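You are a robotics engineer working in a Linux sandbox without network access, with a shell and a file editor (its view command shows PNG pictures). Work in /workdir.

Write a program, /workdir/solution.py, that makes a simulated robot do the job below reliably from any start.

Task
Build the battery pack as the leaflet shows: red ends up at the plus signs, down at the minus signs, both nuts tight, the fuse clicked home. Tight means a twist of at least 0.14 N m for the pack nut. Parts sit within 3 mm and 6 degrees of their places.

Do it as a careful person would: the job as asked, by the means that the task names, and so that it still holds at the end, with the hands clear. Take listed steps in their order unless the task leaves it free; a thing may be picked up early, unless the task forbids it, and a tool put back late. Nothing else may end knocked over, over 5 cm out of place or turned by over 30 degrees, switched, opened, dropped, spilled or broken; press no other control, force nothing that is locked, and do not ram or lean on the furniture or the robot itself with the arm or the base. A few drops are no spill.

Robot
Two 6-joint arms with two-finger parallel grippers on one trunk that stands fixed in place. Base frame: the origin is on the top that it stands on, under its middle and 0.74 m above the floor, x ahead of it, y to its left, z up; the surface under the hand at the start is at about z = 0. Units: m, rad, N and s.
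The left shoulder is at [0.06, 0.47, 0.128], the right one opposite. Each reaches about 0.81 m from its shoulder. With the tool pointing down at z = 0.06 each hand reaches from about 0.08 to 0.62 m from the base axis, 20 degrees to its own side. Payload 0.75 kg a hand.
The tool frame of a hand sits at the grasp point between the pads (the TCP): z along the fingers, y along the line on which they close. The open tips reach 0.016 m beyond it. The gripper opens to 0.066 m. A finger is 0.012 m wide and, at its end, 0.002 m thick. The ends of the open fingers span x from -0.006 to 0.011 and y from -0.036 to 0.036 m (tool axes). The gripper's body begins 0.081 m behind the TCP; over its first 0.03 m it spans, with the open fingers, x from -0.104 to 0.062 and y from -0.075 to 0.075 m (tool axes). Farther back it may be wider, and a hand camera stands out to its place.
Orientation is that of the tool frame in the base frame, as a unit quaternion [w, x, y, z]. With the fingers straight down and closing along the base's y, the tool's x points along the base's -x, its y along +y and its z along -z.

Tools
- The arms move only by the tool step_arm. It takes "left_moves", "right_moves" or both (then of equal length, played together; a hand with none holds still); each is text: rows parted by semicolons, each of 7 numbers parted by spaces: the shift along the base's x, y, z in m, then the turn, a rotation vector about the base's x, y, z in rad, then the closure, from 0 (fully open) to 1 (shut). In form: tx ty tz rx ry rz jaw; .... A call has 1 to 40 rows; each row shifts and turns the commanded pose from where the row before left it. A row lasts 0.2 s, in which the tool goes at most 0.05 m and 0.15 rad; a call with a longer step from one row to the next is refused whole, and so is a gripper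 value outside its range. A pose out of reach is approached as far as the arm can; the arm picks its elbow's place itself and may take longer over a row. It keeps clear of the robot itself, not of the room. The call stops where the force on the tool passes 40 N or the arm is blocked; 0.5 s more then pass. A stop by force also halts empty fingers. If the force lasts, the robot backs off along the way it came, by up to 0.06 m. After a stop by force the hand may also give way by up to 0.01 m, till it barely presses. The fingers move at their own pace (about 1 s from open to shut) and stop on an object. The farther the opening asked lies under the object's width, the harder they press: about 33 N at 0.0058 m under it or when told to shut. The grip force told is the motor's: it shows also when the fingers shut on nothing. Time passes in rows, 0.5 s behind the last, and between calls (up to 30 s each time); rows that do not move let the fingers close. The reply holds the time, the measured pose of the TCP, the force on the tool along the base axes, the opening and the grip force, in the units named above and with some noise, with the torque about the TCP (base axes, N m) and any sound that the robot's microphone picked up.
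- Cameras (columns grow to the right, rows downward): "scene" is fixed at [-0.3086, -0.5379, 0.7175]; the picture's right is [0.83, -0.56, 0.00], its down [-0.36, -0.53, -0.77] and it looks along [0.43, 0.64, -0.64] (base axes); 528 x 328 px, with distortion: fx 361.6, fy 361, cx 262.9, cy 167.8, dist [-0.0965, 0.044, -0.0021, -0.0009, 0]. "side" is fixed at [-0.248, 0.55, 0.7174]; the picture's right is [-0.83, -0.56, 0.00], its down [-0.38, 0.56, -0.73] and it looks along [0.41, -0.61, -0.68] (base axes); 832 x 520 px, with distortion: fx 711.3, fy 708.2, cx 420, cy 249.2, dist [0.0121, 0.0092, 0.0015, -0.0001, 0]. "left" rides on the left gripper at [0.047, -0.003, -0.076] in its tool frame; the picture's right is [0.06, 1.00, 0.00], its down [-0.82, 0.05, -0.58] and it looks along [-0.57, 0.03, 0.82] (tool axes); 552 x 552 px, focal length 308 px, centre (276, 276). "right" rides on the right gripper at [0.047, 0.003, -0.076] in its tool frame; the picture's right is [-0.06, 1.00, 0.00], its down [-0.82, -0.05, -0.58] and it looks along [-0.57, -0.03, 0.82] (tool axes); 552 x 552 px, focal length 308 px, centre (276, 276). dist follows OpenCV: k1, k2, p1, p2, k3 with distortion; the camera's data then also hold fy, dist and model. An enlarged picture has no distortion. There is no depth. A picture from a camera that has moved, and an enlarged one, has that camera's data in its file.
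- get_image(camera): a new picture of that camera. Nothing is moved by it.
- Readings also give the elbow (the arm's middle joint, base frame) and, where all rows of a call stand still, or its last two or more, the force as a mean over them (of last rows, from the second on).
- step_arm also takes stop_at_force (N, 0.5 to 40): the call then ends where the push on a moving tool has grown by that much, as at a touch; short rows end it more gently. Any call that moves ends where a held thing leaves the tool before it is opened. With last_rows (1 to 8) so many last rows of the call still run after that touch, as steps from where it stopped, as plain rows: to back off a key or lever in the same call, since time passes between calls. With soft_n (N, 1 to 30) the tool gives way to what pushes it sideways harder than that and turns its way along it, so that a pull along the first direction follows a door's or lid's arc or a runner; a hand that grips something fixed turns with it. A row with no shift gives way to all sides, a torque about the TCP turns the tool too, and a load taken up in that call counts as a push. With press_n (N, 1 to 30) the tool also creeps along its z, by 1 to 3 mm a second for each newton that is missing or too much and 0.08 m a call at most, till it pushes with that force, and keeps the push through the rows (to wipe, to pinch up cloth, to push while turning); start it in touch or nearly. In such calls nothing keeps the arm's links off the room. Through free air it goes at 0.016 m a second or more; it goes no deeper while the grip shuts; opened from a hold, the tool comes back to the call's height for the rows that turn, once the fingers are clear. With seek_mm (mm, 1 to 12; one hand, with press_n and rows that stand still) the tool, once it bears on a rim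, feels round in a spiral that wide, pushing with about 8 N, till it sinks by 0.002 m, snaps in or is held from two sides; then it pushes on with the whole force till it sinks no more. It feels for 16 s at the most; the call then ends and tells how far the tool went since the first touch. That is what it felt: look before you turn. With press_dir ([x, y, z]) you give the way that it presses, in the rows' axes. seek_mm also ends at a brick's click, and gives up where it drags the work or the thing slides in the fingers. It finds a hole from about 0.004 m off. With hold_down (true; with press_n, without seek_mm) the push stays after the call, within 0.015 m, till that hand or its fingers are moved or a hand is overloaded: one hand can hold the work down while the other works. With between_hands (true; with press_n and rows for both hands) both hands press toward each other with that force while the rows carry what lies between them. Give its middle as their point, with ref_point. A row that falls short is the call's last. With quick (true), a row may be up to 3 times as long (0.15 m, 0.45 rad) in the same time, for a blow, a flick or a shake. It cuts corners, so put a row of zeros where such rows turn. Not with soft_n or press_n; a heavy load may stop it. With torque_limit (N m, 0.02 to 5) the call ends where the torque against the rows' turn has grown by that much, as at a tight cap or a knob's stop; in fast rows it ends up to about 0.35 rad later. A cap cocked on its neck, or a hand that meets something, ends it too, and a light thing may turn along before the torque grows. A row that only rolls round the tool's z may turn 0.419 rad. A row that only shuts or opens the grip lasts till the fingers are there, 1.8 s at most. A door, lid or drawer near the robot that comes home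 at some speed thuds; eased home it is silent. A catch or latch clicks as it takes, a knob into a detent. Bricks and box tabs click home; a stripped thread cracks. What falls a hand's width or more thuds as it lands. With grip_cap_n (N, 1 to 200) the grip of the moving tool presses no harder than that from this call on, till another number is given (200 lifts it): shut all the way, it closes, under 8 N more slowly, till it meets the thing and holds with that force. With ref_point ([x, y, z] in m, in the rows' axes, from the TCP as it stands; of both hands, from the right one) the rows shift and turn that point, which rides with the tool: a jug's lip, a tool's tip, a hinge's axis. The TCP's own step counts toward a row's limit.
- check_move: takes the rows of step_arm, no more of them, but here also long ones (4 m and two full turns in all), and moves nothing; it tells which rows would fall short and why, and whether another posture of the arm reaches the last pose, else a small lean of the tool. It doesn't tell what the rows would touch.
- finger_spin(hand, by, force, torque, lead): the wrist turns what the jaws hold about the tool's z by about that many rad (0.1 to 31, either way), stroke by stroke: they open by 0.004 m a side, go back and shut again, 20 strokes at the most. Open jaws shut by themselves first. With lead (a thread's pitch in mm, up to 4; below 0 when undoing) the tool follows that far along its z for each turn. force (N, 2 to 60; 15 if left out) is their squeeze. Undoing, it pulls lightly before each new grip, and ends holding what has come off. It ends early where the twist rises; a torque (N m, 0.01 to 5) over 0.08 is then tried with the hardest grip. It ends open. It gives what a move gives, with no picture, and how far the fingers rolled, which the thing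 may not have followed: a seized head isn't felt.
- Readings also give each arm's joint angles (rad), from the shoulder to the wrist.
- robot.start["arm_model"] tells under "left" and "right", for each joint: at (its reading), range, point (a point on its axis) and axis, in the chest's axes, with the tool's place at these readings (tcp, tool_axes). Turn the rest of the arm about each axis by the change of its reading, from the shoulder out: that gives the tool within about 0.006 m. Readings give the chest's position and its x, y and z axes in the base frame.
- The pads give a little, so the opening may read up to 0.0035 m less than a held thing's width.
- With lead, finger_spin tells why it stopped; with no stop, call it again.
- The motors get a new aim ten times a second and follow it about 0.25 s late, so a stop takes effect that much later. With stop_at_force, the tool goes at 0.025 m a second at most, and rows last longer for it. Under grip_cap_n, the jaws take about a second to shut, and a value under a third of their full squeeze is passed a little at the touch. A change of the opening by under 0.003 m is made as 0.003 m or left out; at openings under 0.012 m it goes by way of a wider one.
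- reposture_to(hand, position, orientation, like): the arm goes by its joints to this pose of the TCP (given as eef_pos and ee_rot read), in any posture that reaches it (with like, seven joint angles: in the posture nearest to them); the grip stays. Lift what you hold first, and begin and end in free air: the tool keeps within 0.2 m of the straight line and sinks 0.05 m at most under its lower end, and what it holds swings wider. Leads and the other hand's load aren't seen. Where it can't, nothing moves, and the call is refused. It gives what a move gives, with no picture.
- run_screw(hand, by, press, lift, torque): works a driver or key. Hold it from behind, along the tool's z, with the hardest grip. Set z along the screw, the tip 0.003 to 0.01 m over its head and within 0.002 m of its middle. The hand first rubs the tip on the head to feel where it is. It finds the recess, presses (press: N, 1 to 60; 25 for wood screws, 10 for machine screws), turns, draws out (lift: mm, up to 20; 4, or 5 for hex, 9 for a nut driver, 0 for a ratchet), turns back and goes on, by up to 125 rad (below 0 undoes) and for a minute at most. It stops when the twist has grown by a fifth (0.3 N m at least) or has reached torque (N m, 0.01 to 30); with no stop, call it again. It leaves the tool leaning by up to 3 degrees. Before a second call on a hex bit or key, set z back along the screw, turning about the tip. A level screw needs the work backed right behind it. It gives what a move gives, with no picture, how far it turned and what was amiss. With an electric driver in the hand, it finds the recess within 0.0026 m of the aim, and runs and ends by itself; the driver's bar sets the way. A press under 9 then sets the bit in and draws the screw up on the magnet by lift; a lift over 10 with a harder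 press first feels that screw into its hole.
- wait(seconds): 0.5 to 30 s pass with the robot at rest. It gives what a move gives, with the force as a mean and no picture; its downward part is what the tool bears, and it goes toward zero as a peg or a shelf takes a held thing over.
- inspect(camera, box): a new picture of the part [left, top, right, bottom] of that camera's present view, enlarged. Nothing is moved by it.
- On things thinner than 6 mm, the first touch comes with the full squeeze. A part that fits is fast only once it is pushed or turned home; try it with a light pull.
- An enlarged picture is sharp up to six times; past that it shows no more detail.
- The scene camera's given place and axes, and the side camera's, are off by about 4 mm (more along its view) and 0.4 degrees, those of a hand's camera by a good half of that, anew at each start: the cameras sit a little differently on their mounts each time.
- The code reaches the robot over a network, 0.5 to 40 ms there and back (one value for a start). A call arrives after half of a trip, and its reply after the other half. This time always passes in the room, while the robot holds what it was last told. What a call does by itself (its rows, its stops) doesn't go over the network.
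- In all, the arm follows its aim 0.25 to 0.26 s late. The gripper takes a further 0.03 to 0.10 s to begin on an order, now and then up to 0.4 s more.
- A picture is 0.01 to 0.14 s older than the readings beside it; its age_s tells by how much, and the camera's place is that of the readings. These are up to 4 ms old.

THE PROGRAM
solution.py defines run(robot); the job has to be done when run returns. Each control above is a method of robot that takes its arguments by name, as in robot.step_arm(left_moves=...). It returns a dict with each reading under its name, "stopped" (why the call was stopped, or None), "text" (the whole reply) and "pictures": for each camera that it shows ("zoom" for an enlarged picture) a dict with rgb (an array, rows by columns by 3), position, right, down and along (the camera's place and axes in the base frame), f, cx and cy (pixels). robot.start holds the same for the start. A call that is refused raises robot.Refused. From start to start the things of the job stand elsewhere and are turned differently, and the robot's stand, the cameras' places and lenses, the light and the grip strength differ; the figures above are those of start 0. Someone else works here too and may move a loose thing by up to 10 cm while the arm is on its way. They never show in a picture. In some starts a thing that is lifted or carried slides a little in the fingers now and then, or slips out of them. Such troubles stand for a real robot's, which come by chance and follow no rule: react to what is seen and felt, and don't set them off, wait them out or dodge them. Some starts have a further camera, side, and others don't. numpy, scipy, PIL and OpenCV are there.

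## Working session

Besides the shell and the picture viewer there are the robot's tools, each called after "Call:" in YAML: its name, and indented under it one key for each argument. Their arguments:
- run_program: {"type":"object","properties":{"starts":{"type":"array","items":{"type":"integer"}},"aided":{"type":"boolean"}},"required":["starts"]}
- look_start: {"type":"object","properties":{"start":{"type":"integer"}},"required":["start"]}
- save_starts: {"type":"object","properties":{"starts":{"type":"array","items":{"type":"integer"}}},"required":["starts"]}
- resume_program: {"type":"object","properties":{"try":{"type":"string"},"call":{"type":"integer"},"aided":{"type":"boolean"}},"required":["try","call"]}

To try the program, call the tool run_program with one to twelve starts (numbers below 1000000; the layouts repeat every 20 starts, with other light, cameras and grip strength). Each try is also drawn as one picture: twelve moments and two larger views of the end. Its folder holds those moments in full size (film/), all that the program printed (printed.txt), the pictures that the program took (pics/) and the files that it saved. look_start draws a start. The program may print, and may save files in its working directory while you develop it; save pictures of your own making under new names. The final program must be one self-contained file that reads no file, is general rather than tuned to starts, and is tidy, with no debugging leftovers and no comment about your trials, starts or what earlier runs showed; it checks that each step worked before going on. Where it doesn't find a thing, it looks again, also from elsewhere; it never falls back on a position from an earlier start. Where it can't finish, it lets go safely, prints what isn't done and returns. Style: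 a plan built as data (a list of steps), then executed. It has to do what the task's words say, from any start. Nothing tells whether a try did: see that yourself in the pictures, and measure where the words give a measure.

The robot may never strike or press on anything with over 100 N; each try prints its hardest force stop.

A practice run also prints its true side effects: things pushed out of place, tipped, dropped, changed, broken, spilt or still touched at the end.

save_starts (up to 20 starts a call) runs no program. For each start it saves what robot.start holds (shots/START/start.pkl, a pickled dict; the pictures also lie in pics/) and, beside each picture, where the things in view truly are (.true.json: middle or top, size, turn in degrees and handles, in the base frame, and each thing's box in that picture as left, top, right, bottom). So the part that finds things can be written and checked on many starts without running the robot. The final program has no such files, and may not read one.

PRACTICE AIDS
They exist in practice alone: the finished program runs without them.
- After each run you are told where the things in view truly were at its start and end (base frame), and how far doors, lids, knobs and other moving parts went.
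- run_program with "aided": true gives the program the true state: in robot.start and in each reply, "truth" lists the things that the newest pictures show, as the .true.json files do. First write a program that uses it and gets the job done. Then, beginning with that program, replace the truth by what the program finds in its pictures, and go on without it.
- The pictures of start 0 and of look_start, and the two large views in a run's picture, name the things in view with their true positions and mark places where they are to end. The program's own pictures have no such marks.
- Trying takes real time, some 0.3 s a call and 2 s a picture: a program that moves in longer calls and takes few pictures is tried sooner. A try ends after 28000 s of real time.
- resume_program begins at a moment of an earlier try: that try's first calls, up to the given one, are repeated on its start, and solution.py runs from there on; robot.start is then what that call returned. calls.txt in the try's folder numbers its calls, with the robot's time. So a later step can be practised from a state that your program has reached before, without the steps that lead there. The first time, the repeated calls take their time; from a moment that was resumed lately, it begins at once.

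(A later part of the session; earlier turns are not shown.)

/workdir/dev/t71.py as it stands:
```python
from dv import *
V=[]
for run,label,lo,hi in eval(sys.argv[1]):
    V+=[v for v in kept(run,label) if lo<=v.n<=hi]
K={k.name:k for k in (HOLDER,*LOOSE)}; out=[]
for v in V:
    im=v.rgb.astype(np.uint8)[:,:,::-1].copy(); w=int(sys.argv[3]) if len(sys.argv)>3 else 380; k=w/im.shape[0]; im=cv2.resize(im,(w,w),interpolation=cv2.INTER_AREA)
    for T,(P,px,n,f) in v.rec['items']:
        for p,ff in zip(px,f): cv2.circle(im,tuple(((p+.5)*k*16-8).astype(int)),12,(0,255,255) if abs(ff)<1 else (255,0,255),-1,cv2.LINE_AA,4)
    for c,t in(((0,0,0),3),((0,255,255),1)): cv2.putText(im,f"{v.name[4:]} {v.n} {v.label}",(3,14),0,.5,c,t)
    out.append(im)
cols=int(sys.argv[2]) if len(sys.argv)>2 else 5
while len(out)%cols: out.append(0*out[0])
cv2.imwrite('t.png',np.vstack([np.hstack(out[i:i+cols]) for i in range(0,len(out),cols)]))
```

View /workdir/dev/t.png

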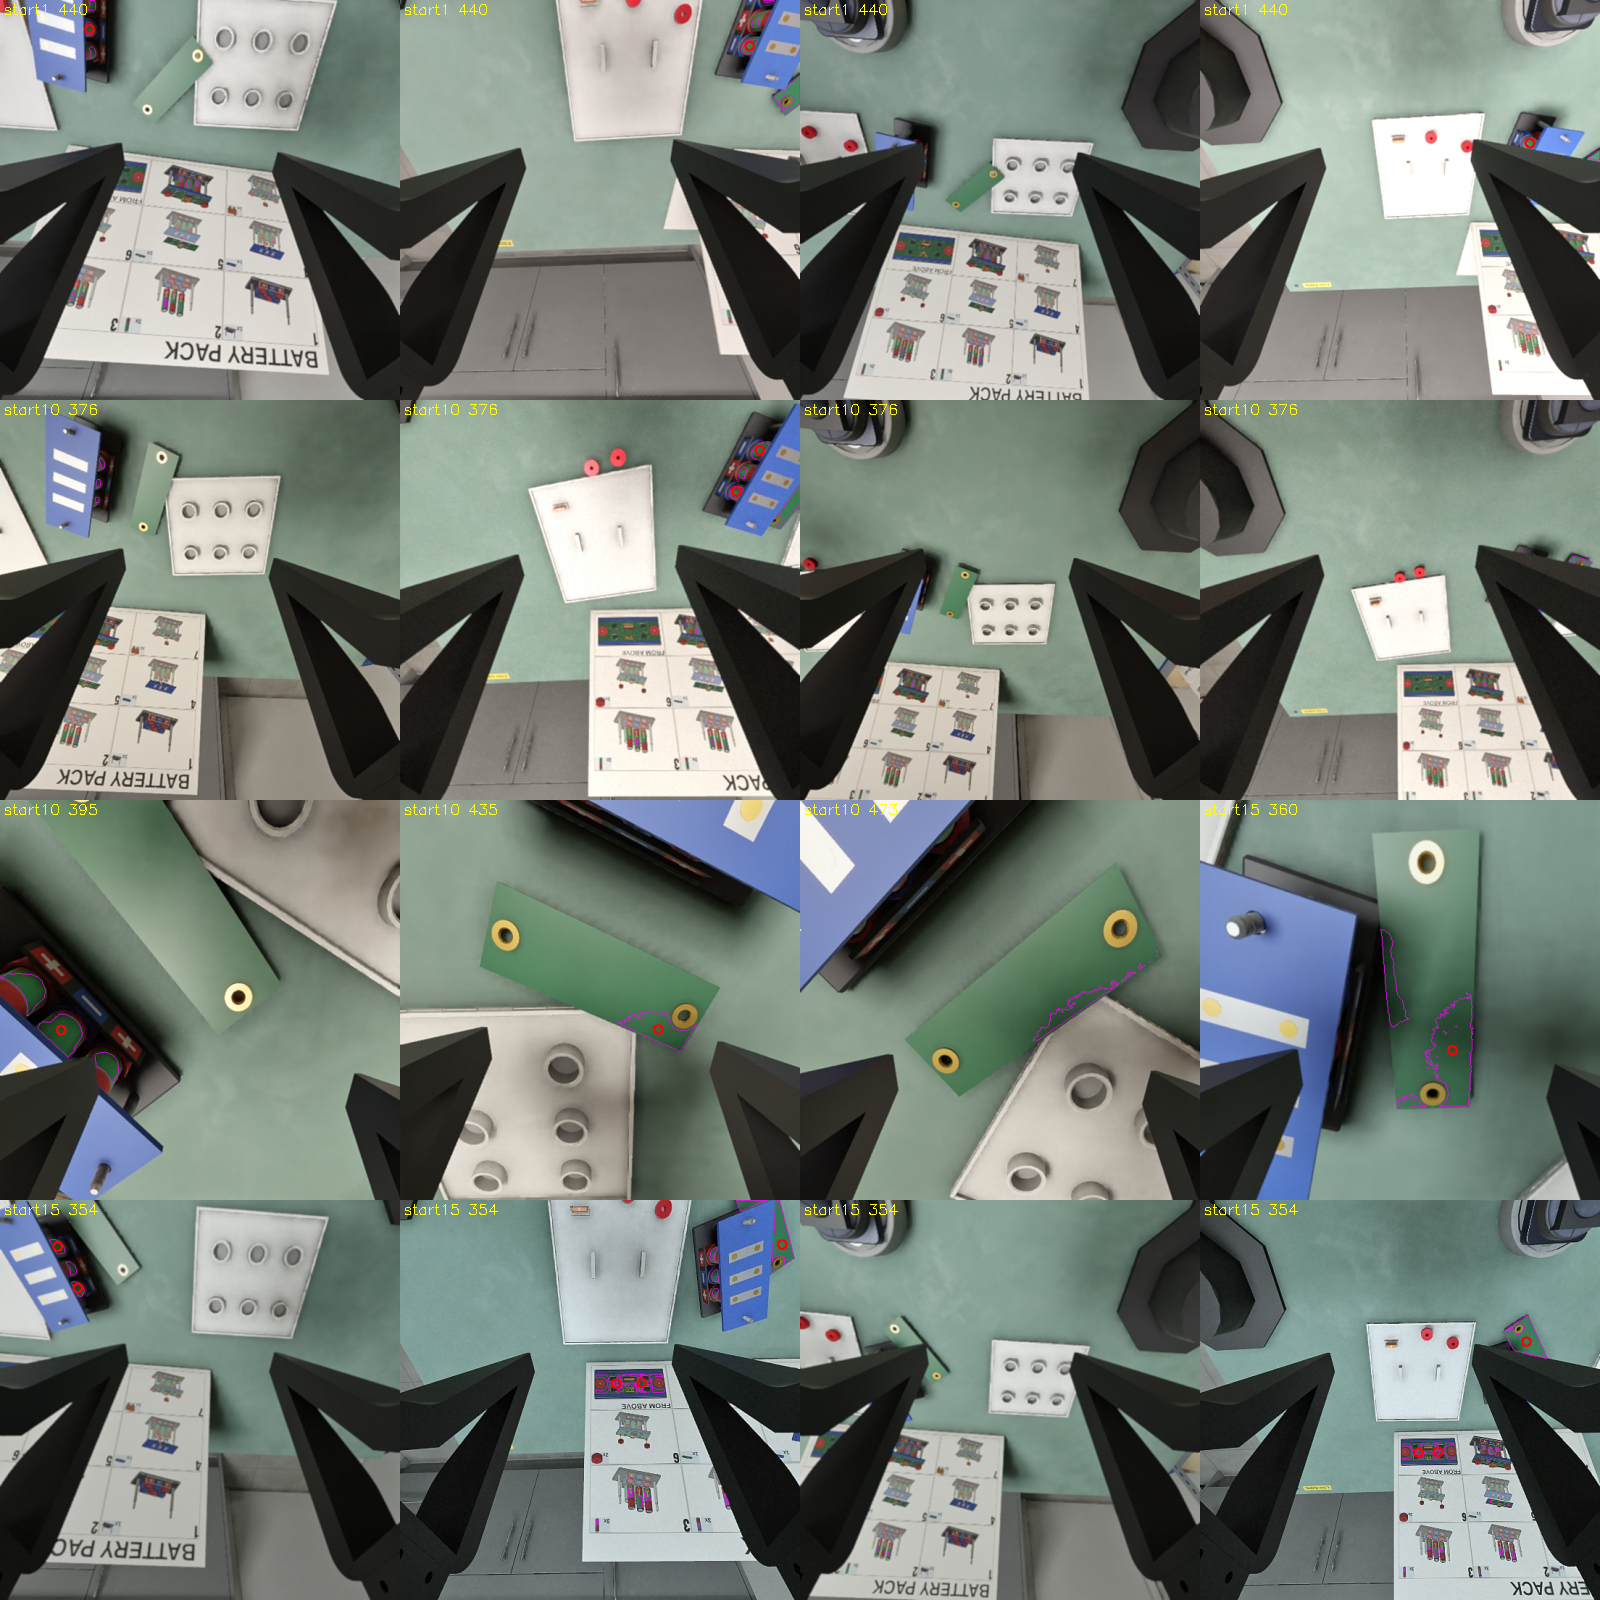

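```bash
cd /workdir/dev; T(){ grep -v "steer\| try\|>>" ../runs/$1/trace.txt | sed -n "/$2/,\$p" | grep "FORCED\|surveyed\|examine\|TROUBLE\|pick\|hand over\|ends\|aside\|holder to\|====\|closed on\|in hand" | cut -c1-${4:-190} | head -${3:-40}; echo; }; T 034_start5 "FORCED SLIP plate" 60 | grep -v "in hand"; T 034_start12 "step 10" 24; python t71.py "[('034_start14','sight cell',205,205),('034_start14','sight cell',251,251),('034_start14','sight cell',269,269),('034_start14','sight cell',425,425),('034_start14','examine',207,225)]" 3 500
```

```text
[311   653] FORCED SLIP plate [244.43   0.47 119.04] in holder [ -8.29  15.93 118.57]
[314   657] TROUBLE the plate slipped out of the fingers
[326   676]   surveyed [(True, array([213.37, -28.58,  23.07]), array([-0.11, -0.28,  0.95]))] [(' plate', [207, -22, 18], -17.0, 20)]
[326   676] holder to [250.  70.] 160.799 from [241.98  19.49] 160.799
[326   676] pick holder left [241.98  19.49   0.48] yaw 160.799
[335   720]   closed on holder left 0.052 [-0.43  1.59 -3.83  0.31  0.11 -0.21]
[347   739]   examine plate 0.945 [213.51  25.08  14.29] [-0.06 -0.18  0.98] [(' plate', [209, 29, 10], -20.0, 11)]
[347   739] TROUBLE no plate can be picked up
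[359   762]   surveyed [(True, array([213.61,  24.84,  13.48]), array([-0.07, -0.18,  0.98]))] [(' plate', [209, 29, 10], -20.0, 11)]
[364   798]   examine plate 0.899 [213.44  25.71  13.61] [-0.07 -0.18  0.98] [(' plate', [209, 29, 10], -20.0, 11)]
[364   798] pick plate left [213.44  25.71  13.61] yaw -24.02
[374   825]   closed on plate left 0.0 [ 0.67  0.95 -5.17  0.4   0.39  0.35]
[376   828] TROUBLE the fingers missed the plate
[388   848]   surveyed [(True, array([210.89,  -3.4 ,  11.36]), array([ 0., -0.,  1.]))] [(' plate', [207, -1, 5], -21.0, 0)]
[388   848] holder to [300.  30.] 154.514 from [260.04  70.74] 154.514
[388   848] pick holder left [260.04  70.74  -0.16] yaw -25.486
[395   893]   closed on holder left 0.052 [-0.15 -0.23  0.21  0.05 -0.03 -0.04]
[407   917]   examine plate 0.973 [210.2   -3.94   9.73] [-0. -0.  1.] [(' plate', [205, -1, 5], -21.0, 0)]
[407   917] pick plate right [210.2   -3.94   9.73] yaw -21.228
[413   933]   closed on plate right 0.053 [ 0.11  0.41  1.84  0.16  0.02 -0.03]
[415   938] FORCED SLIP plate [279.97 -15.32 111.66] in holder [ -1.31  48.68 111.59]
[418   942] TROUBLE the plate slipped out of the fingers
[430   961]   surveyed [(True, array([273.2 , -27.24,  13.09]), array([-0.01,  0.13,  0.99]))] [(' plate', [266, -23, 10], -20.0, 9)]
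[436  1003]   examine plate 0.883 [270.96 -25.43  13.55] [-0.    0.14  0.99] [(' plate', [266, -23, 10], -20.0, 9)]
[436  1003] pick plate left [270.96 -25.43  13.55] yaw 165.434
[448  1027]   closed on plate left 0.053 [-0.42  0.31 -1.06  0.3  -0.01  0.34]
[450  1029] aside plate [140.  -60.    9.5]
[457  1048]   examine plate 0.978 [141.05 -60.83  10.2 ] [ 0. -0.  1.] [(' plate', [137, -58, 5], -110.0, 0)]
[457  1048] pick plate right [141.05 -60.83  10.2 ] yaw -109.907
[463  1061]   closed on plate right 0.053 [-0.2   0.24  0.03  0.35  0.01  0.25]
[554  1175] TROUBLE the plate does not go in
[564  1190]   surveyed [(True, array([  66.95, -180.14,  290.05]), array([-0., -0.,  1.]))] [(' plate', [60, -176, 285], -180.0, 1)]
[565  1204] TROUBLE the plate slipped out of the fingers
[578  1224]   surveyed [(True, array([184.68, -41.  ,   3.74]), array([ 0.09, -0.18, -0.98]))] [(' plate', [178, -35, 11], -132.0, 168)]
[584  1257]   examine plate 0.728 [183.41 -38.58   7.34] [ 0.16 -0.15 -0.98] [(' plate', [178, -35, 11], -132.0, 168)]
[584  1257] pick plate right [183.41 -38.58   7.34] yaw -132.26
[590  1273]   closed on plate right 0.047 [-0.13  0.94  0.3  -0.08  0.05 -0.16]
[591  1275] hand over [250.    -9.85 150.62] [ 0.  1. -0.] [ 53.9   17.79 126.76 138.12  61.93  22.64] [ 52.8   13.61 128.13 135.97  60.45  25.49]
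[594  1290]   ends 0.91 333 [-0.09  1.35 -0.66 -0.05 -3.61 -0.89]
[599  1297]   closed on plate left 0.053 [ 1.02 -0.5  -1.99  0.25  0.33 -0.79]
[625  1340] ==== step 10 put on the board
[628  1350]   examine board 0.726 [ 319.12 -280.35    1.24] [ 0. -0.  1.] [(' board', [314, -276, 6], -176.0, 0)]
[628  1350] pick board right [ 319.12 -280.35    1.24] yaw -175.839
[634  1361]   closed on board right 0.029 [ 0.71  0.23  0.06 -0.15  0.15 -0.06]
[640  1371] FORCED SLIP board [302.05  31.19 112.51] in holder [  0.13   0.53 112.97]
[643  1375] TROUBLE the board slipped out of the fingers
[654  1391]   surveyed [(True, array([387.69, -10.36,  19.89]), array([ 0.53, -0.38,  0.76]))] [(' board', [297, 35, 85], 153.0, 0)]
[656  1424]   surveyed [(True, array([387.69, -10.36,  19.89]), array([ 0.53, -0.38,  0.76]))] [(' board', [297, 35, 85], 153.0, 0)]
[658  1428]   surveyed [(True, array([387.69, -10.36,  19.89]), array([ 0.53, -0.38,  0.76]))] [(' board', [297, 35, 85], 153.0, 0)]

[406   819] ==== step 10 put on the board
[408   823]   examine board 0.928 [ 219.64 -108.23   14.91] [0.2  0.23 0.95] [(' board', [221, -109, 19], 118.0, 18)]
[408   823] pick board right [ 219.64 -108.23   14.91] yaw -153.075
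[414   840]   closed on board right 0.014 [-0.56  0.67  1.17 -0.17 -0.04  0.08]
[416   849] FORCED SLIP board [270.23  60.13 112.76] in holder [-15.37 -50.72 112.73]
[417   850] TROUBLE the right arm does not reach
[427   865]   surveyed [(True, array([  76.8 , -180.91,  283.49]), array([-0., -0.,  1.]))] [(' board', [285, 85, 6], 166.0, 0)]
[430   881]   in hand board 0.171 19 off [ -8.06   0.    -4.76   0.02 -30.27  -0.  ] 0.027
[430   881] TROUBLE the board is not seen in the fingers
[441   898]   surveyed [(True, array([  77.34, -179.58,  283.64]), array([-0., -0.,  1.]))] [(' board', [285, 85, 6], 166.0, 0)]
[441   898] aside board [  60.  -180.     3.2]
[447   917]   examine board None [  60.  -180.     3.2] [-0. -0.  1.] [(' board', [285, 85, 6], 166.0, 0)]
[447   917] TROUBLE the board is not where it was
[460   936]   surveyed [(True, array([281.06,  87.94,   7.25]), array([0.01, 0.01, 1.  ]))] [(' board', [285, 85, 6], 166.0, 0)]
[465   965]   examine board 0.614 [283.05  85.5    3.26] [ 0. -0.  1.] [(' board', [285, 85, 6], 166.0, 0)]
[465   965] pick board left [283.05  85.5    3.26] yaw 77.045
[471   982]   closed on board left 0.022 [-0.07  0.25 -0.66  0.33 -0.03 -0.06]
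[475   993]   in hand board 0.63 85 off [-0.41  0.03  0.44 -0.2   0.09 -0.4 ] 0.022
[479   996]   in hand board 0.634 85 off [-0.19  0.04  0.12  0.06  0.57  0.16] 0.022
[492  1011]   in hand board 0.667 92 off [ 0.31 -0.01 -0.21 -0.01 -0.62  0.16] 0.022
[496  1016] ==== step 19 end
```

View /workdir/dev/t.png

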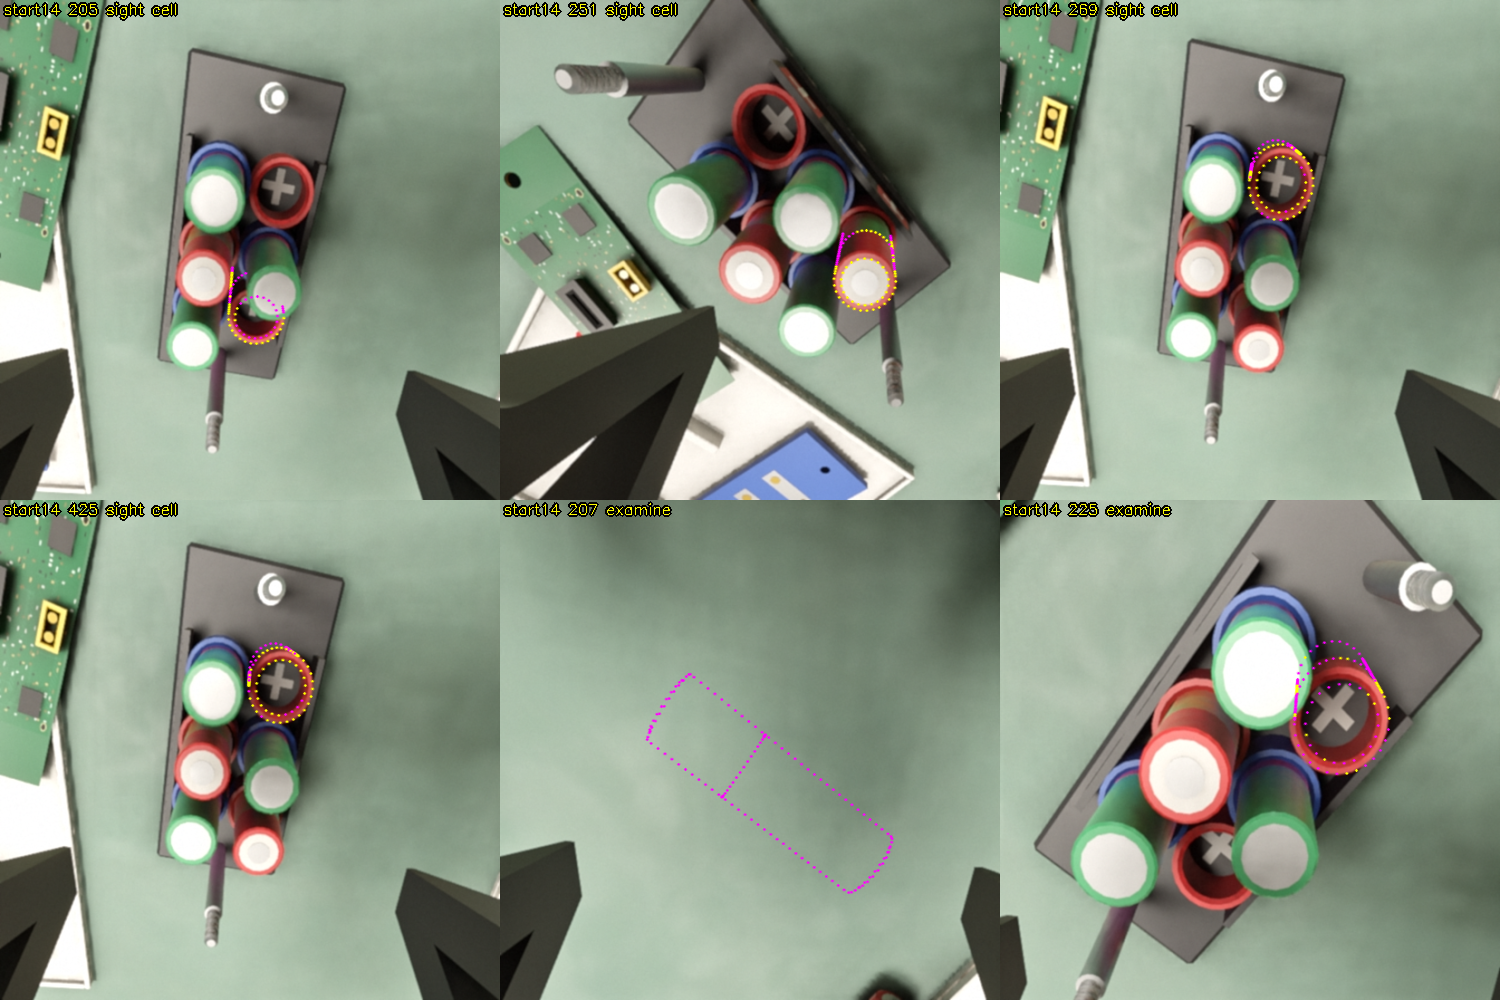

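```bash
cd /workdir/dev; ls; wc -l src/*; cat build.py; cat ed.py
```

```text
board_obs.pkl
build.py
calls.py
dv.py
e1.py
e10.py
e11.py
e12.py
e13.py
e14.py
e15.py
e16.py
e17.py
e2.py
e3.py
e4.py
e5.py
e6.py
e7.py
e8.py
e9.py
ed.py
grav.txt
hold_obs.pkl
hook.py
kin.py
lag.pkl
lags33.pkl
lib0.py
lib1.py
m_scene0.jpg
m_scene1.jpg
m_side0.jpg
m_side1.jpg
mont.py
p1.py
p2.py
p3.py
p4.py
p5.py
p6.py
p7.py
r1.pkl
r34.pkl
r4.pkl
r7.pkl
rel.py
show.py
sp.pkl
src
src_027
src_030
src_033
src_v1
st.py
t.png
t1.py
t10.py
t11.py
t12.py
t13.py
t14.py
t15.py
t16.py
t17.py
t18.py
t19.py
t2.png
t2.py
t20.py
t21.py
t22.py
t23.py
t24.py
t25.py
t26.py
t27.py
t28.py
t3.png
t3.py
t30.py
t31.py
t32.py
t33.py
t34.py
t35.py
t36.py
t37.py
t38.py
t4.py
t40.py
t41.py
t42.py
t43.py
t44.py
t45.py
t46.py
t47.py
t48.py
t49.py
t5.py
t50.py
t51.py
t52.py
t53.py
t54.py
t55.py
t56.py
t57.py
t58.py
t59.py
t6.py
t60.py
t61.py
t62.py
t63.py
t64.py
t65.py
t66.py
t67.py
t68.py
t69.py
t7.py
t70.py
t71.py
t72.py
t73.py
t74.py
t75.py
t76.py
t77.py
t78.py
t79.py
t8.py
t80.py
t81.py
t82.py
t83.py
t9.py
tile.py
tr.py
tri.py
v.py
x_a.py
x_b.py
x_drop.py
x_nut.py
x_slip.py
x_slip2.py
x_step.py
   112 src/a_geom.py
   223 src/b_shape.py
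   168 src/c_fit.py
   126 src/d_body.py
   348 src/e_arm.py
   176 src/f_parts.py
   216 src/g_scene.py
   243 src/h_work.py
   376 src/i_hands.py
   275 src/j_job.py
  2263 total
import glob,sys,re,os,pickle,base64
# build.py [extra.py ...] [final] [last=N] [from=RUN:STEP]
here=os.path.dirname(os.path.abspath(__file__))
final='final' in sys.argv; opt=dict(a.split('=') for a in sys.argv[1:] if '=' in a)
parts=[open(f).read().strip('\n') for f in sorted(glob.glob(here+'/src/*.py'))]+[open(here+'/'+f).read() for f in sys.argv[1:] if f.endswith('.py')]
s='\n\n\n'.join(parts)+'\n'
if final: s=''.join(l for l in s.splitlines(True) if not l.rstrip().endswith('#dev'))
else:
    R=None
    if 'from' in opt:
        R=[]
        for one in opt['from'].split(','):
            run,step,*call=one.split(':'); d=sorted(glob.glob(here+'/../runs/'+run+'*'))[0]; L=pickle.load(open(d+'/log.pkl','rb')); n,data=L['states'][int(step)]
            n=int(call[0]) if call else n; k=n-(L['n']-len(L['calls'])); t=[c['reply']['time'] for c in L['calls'][:k] if 'time' in c['reply']][-1]
            R.append((n,base64.b64encode(data).decode(),bool(call),t)); print('resume',os.path.basename(d),'call',n,'time',t)
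    s+=open(here+'/hook.py').read()+f"LAST={opt.get('last')}\nRESUME={R!r}\n"
compile(s,'solution.py','exec'); open(here+'/../solution.py','w').write(s); print(len(s.splitlines()),'lines')
import glob
def sub(old,new,count=1):
    hits=[f for f in sorted(glob.glob('/workdir/dev/src/*.py'))+['/workdir/dev/hook.py'] if old in open(f).read()]
    assert len(hits)==1,(hits,old[:60]); s=open(hits[0]).read(); assert count==0 or s.count(old)==count,(s.count(old),old[:60]); open(hits[0],'w').write(s.replace(old,new))
def redo(start,end,new):
    """replace from the text start up to (not including) the text end"""
    hits=[f for f in sorted(glob.glob('/workdir/dev/src/*.py')) if start in open(f).read()]
    assert len(hits)==1,(hits,start); s=open(hits[0]).read(); assert s.count(start)==1,start; i=s.index(start); j=s.index(end,i+len(start)) if end else len(s); open(hits[0],'w').write(s[:i]+new+s[j:])
```

```bash
cd /workdir/dev; cat src/f_parts.py
```

```text
# ---------------------------------------------------------------- the parts (mm, each in its own frame)

SOCKETS = [(x, y) for y in (12, -12) for x in (0, -24, 24)]
POSTS = [(-52, 0), (52, 0)]
ON_SIDE, ON_FACE, OVER = rot(90 * DEG * EY), rot(90 * DEG * EX), rot(180 * DEG * EX)

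# Colours as ranges of hue (degrees) with the least saturation.
HUES = {"red": (-22, 14, 0.3), "orange": (14, 38, 0.3), "yellow": (36, 64, 0.3), "green": (105, 165, 0.42),
        "blue": (203, 250, 0.38)}


def is_plus(x, y):
    return (x == 0) == (y > 0)


def post_end(x, y, start):
    return Rod(x, y, (start, 92.2), 2.47, ANY, (), 1), disc(x, y, 93.6, 1.56, ANY, 1)


def holder_shape():
    pieces = [bevelled((-62, 62), (-30, 30), (0, 8), 1.6, DARK, foot=False)]
    for x, y in SOCKETS:
        rim, paint, side = *((RED_RIM, RED) if is_plus(x, y) else (BLUE_RIM, BLUE)), np.sign(y)
        label = [(x + dx, 26.33 * side, z) for dx, z in ((-9.25, 9.85), (9.25, 9.85), (9.25, 25.9), (-9.25, 25.9))]
        pieces += [Rod(x, y, (6, 26.7), 12.1), disc(x, y, 28, 12.18, rim, 3), disc(x, y, 26.8, 9.2, minus(rim), 3),
                   polygon(label, paint, 4, side * EY)]
    for x, y in POSTS:
        pieces += [Rod(x, y, (20, 74), 3.4, ANY, (), 3), *post_end(x, y, 76)]
    return Shape(*pieces, box((-36, 36), (-26, -24.5), (6, 27.9)), box((-36, 36), (24.5, 26), (6, 27.9)))


def cell_shape():
    return Shape(Rod(0, 0, (-31.35, 9.3), 9.1, GREEN, (0,)), Rod(0, 0, (9.3, 31.15), 9.1, RED, (1,)), band(9.3, 9.1, RED),
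                 disc(0, 0, 31.85, 6.98, minus(RED)), disc(0, 0, -32.5, 6.83, minus(GREEN)))


def plate_shape():
    strips = [patch((x - 5.2, x + 5.2), (-18.2, 18.2), 0.2, NOT_BLUE) for x in (-24, 0, 24)]
    dots = [disc(x, y, 0.4, 2.84, YELLOW) for x, y in SOCKETS]
    holes = [disc(x, y, z, 2.8, NOT_BLUE, 1) for x, y in POSTS for z in (0, -3.2)]
    cups = [box((-36, 36), (-24, 24), (-9.5, -3.2)), *(disc(x, y, -9.5, 11.9, ANY, 3, -EZ) for x, y in SOCKETS)]
    return Shape(box((-62, 62), (-27, 27), (-3.2, 0), BLUE), *cups, *strips, *dots, *holes)


def board_shape():
    chips = [box((x - 5, x + 5), (y - 4, y + 4), (0, 2), NOT_GREEN, 2) for x in (-29, 29) for y in (-11, 11)]
    holes = [disc(x, y, z, 2.97, ANY, 1) for x, y in POSTS for z in (0, -3.2)]
    return Shape(box((-62, 62), (-21, 21), (-3.2, 0), GREEN), box((-11.55, 11.55), (-13.65, -4.35), (0, 9), NOT_GREEN, 2),
                 box((-7.5, 7.5), (9, 17), (0, 9), YELLOW, 2), *chips, *holes)


def nut_shape():
    bores = [disc(0, 0, z, radius, (-1, 0.3, 0.3), 0.8) for z, radius in ((0, 2.76), (-12.9, 3.4))]
    return Shape(Rod(0, 0, (-10.1, 0), 9.62, RED, gap=1.5), Rod(0, 0, (-12.9, -10.1), 6, ANY, (0,), 1.5), *bores)


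def fuse_shape():
    blades = [polygon([(x + dx, y, z) for dx, z in ((-2.66, -12), (2.66, -12), (2.66, -19.8), (-2.66, -19.8))], ANY, 0.8,
                      np.sign(y) * EY, 0.65) for x in (-4.7, 4.7) for y in (-0.4, 0.4)]
    return Shape(bevelled((-9.45, 9.45), (-2.5, 2.5), (-12, 0), 0.75, ORANGE, 1), box((-7.3, 7.3), (-0.4, 0.4), (-19.8, -12)), *blades)


def tray_shape(x, y, *fittings):
    rims = [box(xs, ys, (0, 9)) for side in (-1, 1)
            for xs, ys in (((side * x, side * (x - 3)), (-y, y)), ((-x, x), (side * y, side * (y - 3))))]
    return Shape(box((-x, x), (-y, y), (0, 4)), *rims, *fittings, patch((-x, x), (-y, y), 9.2, WHITE, 6))


def leaflet_shape():
    face = [(0, -210, 0), (178, -210, 256), (178, 210, 256), (0, 210, 0)]
    return Shape(Solid(face + [(193, -210, 0), (193, 210, 0)]), polygon(np.array(face) - (0.5, 0, 0), WHITE, 10))


def lying(z, matrix=np.eye(3), turns=1, arc=360, middle=0):
    """The poses in which a thing rests at a height (mm), at so many turns about the vertical."""
    yaws = middle + arc * ((np.arange(turns) + 0.5) / turns - 0.5)
    return [pose((0, 0, z * MM), rot(yaw * DEG * EZ) @ matrix) for yaw in yaws]


class Grasp:
    """A way to hold a thing: from so far off, the fingers pass point along approach, by depth, and close on width (mm)."""

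    def __init__(self, point, approach, closing, depth, width, gap, middle=PAD_MIDDLE / MM, cost=0.0, off=STAND_OFF / MM):
        across = np.cross(closing, approach)
        self.pose = pose((np.array(point) + approach * (depth - TIP / MM) - across * middle) * MM,
                         np.c_[across, closing, approach])
        self.depth, self.width, self.cost = depth * MM, width * MM, cost
        self.opening, self.stand_off = min(OPENING, (width + 2 * gap) * MM), off * MM


def around(count):
    return [rot(2 * np.pi * k / count * EZ) for k in range(count)]


def grasps_over_end(z, way, *how):
    return [Grasp((0, 0, z), way * EZ, spin @ EY, *how) for spin in around(24)]


def grasps_from_side(places, *how):
    """Round a rod from its side, at places given as (z, lean)."""
    return [Grasp((0, 0, z), spin @ about_y(lean * DEG) @ EX, way * spin @ EY, *how, cost=2 + abs(lean) / 30)
            for z, lean in places for spin in around(12) for way in (1, -1)]


def grasps_across(places, depth, gap, approach=-EZ):
    """Square or leaning, either way round, at places given as (point, closing axis, width); the first is the best."""
    return [Grasp(point, rot(lean * DEG * closing) @ approach, way * closing, depth, width, gap, cost=0.3 * rank + abs(lean) / 8)
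            for rank, (point, closing, width) in enumerate(places) for way in (1, -1) for lean in (0, 20, -20, 35, -35)]


class Kind:
    """What a kind of thing looks like, how it lies and how it is held.

    It is sought where its colours show at mark, within reach of that, in each of its rests; it may be rise higher or
    lower than such a rest and lean by so many degrees. Once it has fallen, it may also lie in one of its falls, or
    show one of its backs, which are kinds with other colours.
    Turned about its z by a turn over folds it is the same.
    """

    def __init__(self, name, shape, rests, count=1, colours="", mark=(0, 0, 0), reach=0, rise=1.0, lean=0.2, folds=1,
                 grasps=(), falls=(), backs=()):
        self.name, self.shape, self.rests, self.count, self.colours = name, shape, rests, count, colours.split()
        self.mark, self.reach, self.spread = np.array(mark) * MM, reach * MM, (30, 30, rise, lean, lean, 20)
        self.turns, self.grasps = [pose(matrix=spin) for spin in around(folds)], grasps
        self.falls, self.backs = list(falls), list(backs)
        self.skin, self.round, self.wide = shape.skin(4 * MM) if grasps else None, folds > 2, shape.radius > 0.05

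    def at_rest(self, T):
        """A pose turned about the thing's middle, so that it stands or lies level on the nearest of its sides."""
        up = max(np.vstack([np.eye(3), -np.eye(3)]) if not self.round else (EZ, -EZ, unit(T[2, :3] * (1, 1, 0))),
                 key=lambda side: side @ T[2, :3])
        middle = pose(apply(T, self.shape.middle))
        return middle @ pose(matrix=swing(T[:3, :3] @ up, EZ)) @ inv(middle) @ T

    def joined(self, part, T):
        """This kind with a part fixed to it; a wide part, which covers it, is from then on what it is found by."""
        whole = copy.copy(self)
        whole.shape = Shape(*self.shape.pieces, Placed(part.shape, T, part.wide))
        if part.wide:
            whole.colours, whole.mark, whole.reach = part.colours, apply(T, part.mark), part.reach
        return whole


LEAFLET = Kind("leaflet", leaflet_shape(), [lying(0, turns=9, arc=36)])
CELL_TRAY = Kind("cell tray", tray_shape(80, 85, *(Rod(x, y, (4, 18), 12.5) for x in (-35, 35) for y in (-50, 0, 50))),
                 [lying(0, turns=15, arc=75)])
LID_TRAY = Kind("lid tray", tray_shape(105, 90, box((-79, -69), (-62, -38), (4, 12)),
                                       *(box((-28, 3), (y - 2.5, y + 2.5), (4, 16)) for y in (-35, 35))),
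                [lying(0, turns=15, arc=75)])
HOLDER = Kind("holder", holder_shape(), [lying(0, turns=36)], 1, "red blue", (0, 0, 25), 30, 0.7,
              grasps=[Grasp((way * x, 0, 26), -EZ, way * EY, 12, 52, 7, cost=cost, off=75)
                      for way in (1, -1) for x, cost in ((18, 0), (-24, 0.5))])
CELL = Kind("cell", cell_shape(), [lying(35), lying(11, ON_SIDE, 24), lying(33, OVER)], 6, "red", (0, 0, 20), 12, 2.5, 3, 24,
            [*grasps_over_end(32.5, -1, 13, 18, 5, 2), *grasps_over_end(-32.5, 1, 13, 18, 5, 2),
             *grasps_from_side(((-12, 0), (12, 0), (-24, 0), (24, 0), (-16, -30), (16, 30)), 5, 18, 5)])
PLATE = Kind("plate", plate_shape(), [lying(14, turns=24, arc=180)], 1, "blue", (0, 0, 0), 40, 2.5, 3, 2,
             grasps_across([((x, 0, 0), EY, 54) for x in (0, -20, 20)], 6.5, 6)
             + grasps_across([((x, 0, -9.3), EY, 47.8) for x in (0, -24, 24)], 4.5, 5, EZ), [lying(2, OVER, 24, 180)])
BOARD = Kind("board", board_shape(), [lying(14, turns=36)], 1, "yellow", (0, 13, 7), 8, 5, 8,
             grasps=grasps_across([((0, 1.7, 9), EY, 30.7), ((0, -9, 9), EX, 23.1), ((0, 13, 9), EX, 15)], 7, 5)
             + grasps_across([((x, 0, -3.2), EY, 42) for x in (-25, 25)], 6, 6, EZ),
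             backs=[Kind("board", board_shape(), [lying(11, OVER, 24, 180)], 1, "green", (0, 0, -3), 30)])
NUT = Kind("nut", nut_shape(), [lying(16)], 2, "red", (0, 0, -5), 8, 2.5, 12, 24,
           [*grasps_over_end(0, -1, 8, 20, 4, 0), *grasps_over_end(-10.1, 1, 6, 20, 4, 0),
            *grasps_from_side(((-6, -25), (-5.5, -38)), 4, 20, 4)],
           [lying(11.5, ON_SIDE, 18), lying(2, OVER), lying(15, rot(38 * DEG * EY), 8)])
FUSE = Kind("fuse", fuse_shape(), [lying(24, turns=18, arc=180)], 1, "orange", (0, 0, -6), 6, 1.5, 1.5, 2,
            grasps_across([((0, 0, 0), EY, 5)], 8, 5)
            + [Grasp((0, 2.5 * side, -8), unit(slope * EZ - side * EY), way * EX, 4, 18.9, 4, cost=cost)
               for side in (1, -1) for way in (1, -1) for slope, cost in ((0.3, 2), (0, 2.5))]
            + [Grasp((9.45 * side, 0, -6), -side * EX, way * EY, 7, 5, 5, cost=3) for side in (1, -1) for way in (1, -1)],
            [lying(4.5, ON_FACE, 24), lying(11.5, ON_SIDE, 24)])
WHITE_THINGS, LOOSE = (LEAFLET, LID_TRAY, CELL_TRAY), (CELL, BOARD, PLATE, NUT, FUSE)
FIXTURES = Shape(Rod(0, 0, (0, 45), 58), Rod(0, 0, (45, 115), 42),
                 Solid([(x + dx, dy, z) for x, z in ((0, 110), (-300, 500)) for dx in (-30, 30) for dy in (-25, 25)]),
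                 *(Rod(60, y, zs, radius) for y in (-470, 470) for zs, radius in (((0, 15), 108), ((15, 190), 70))))
```

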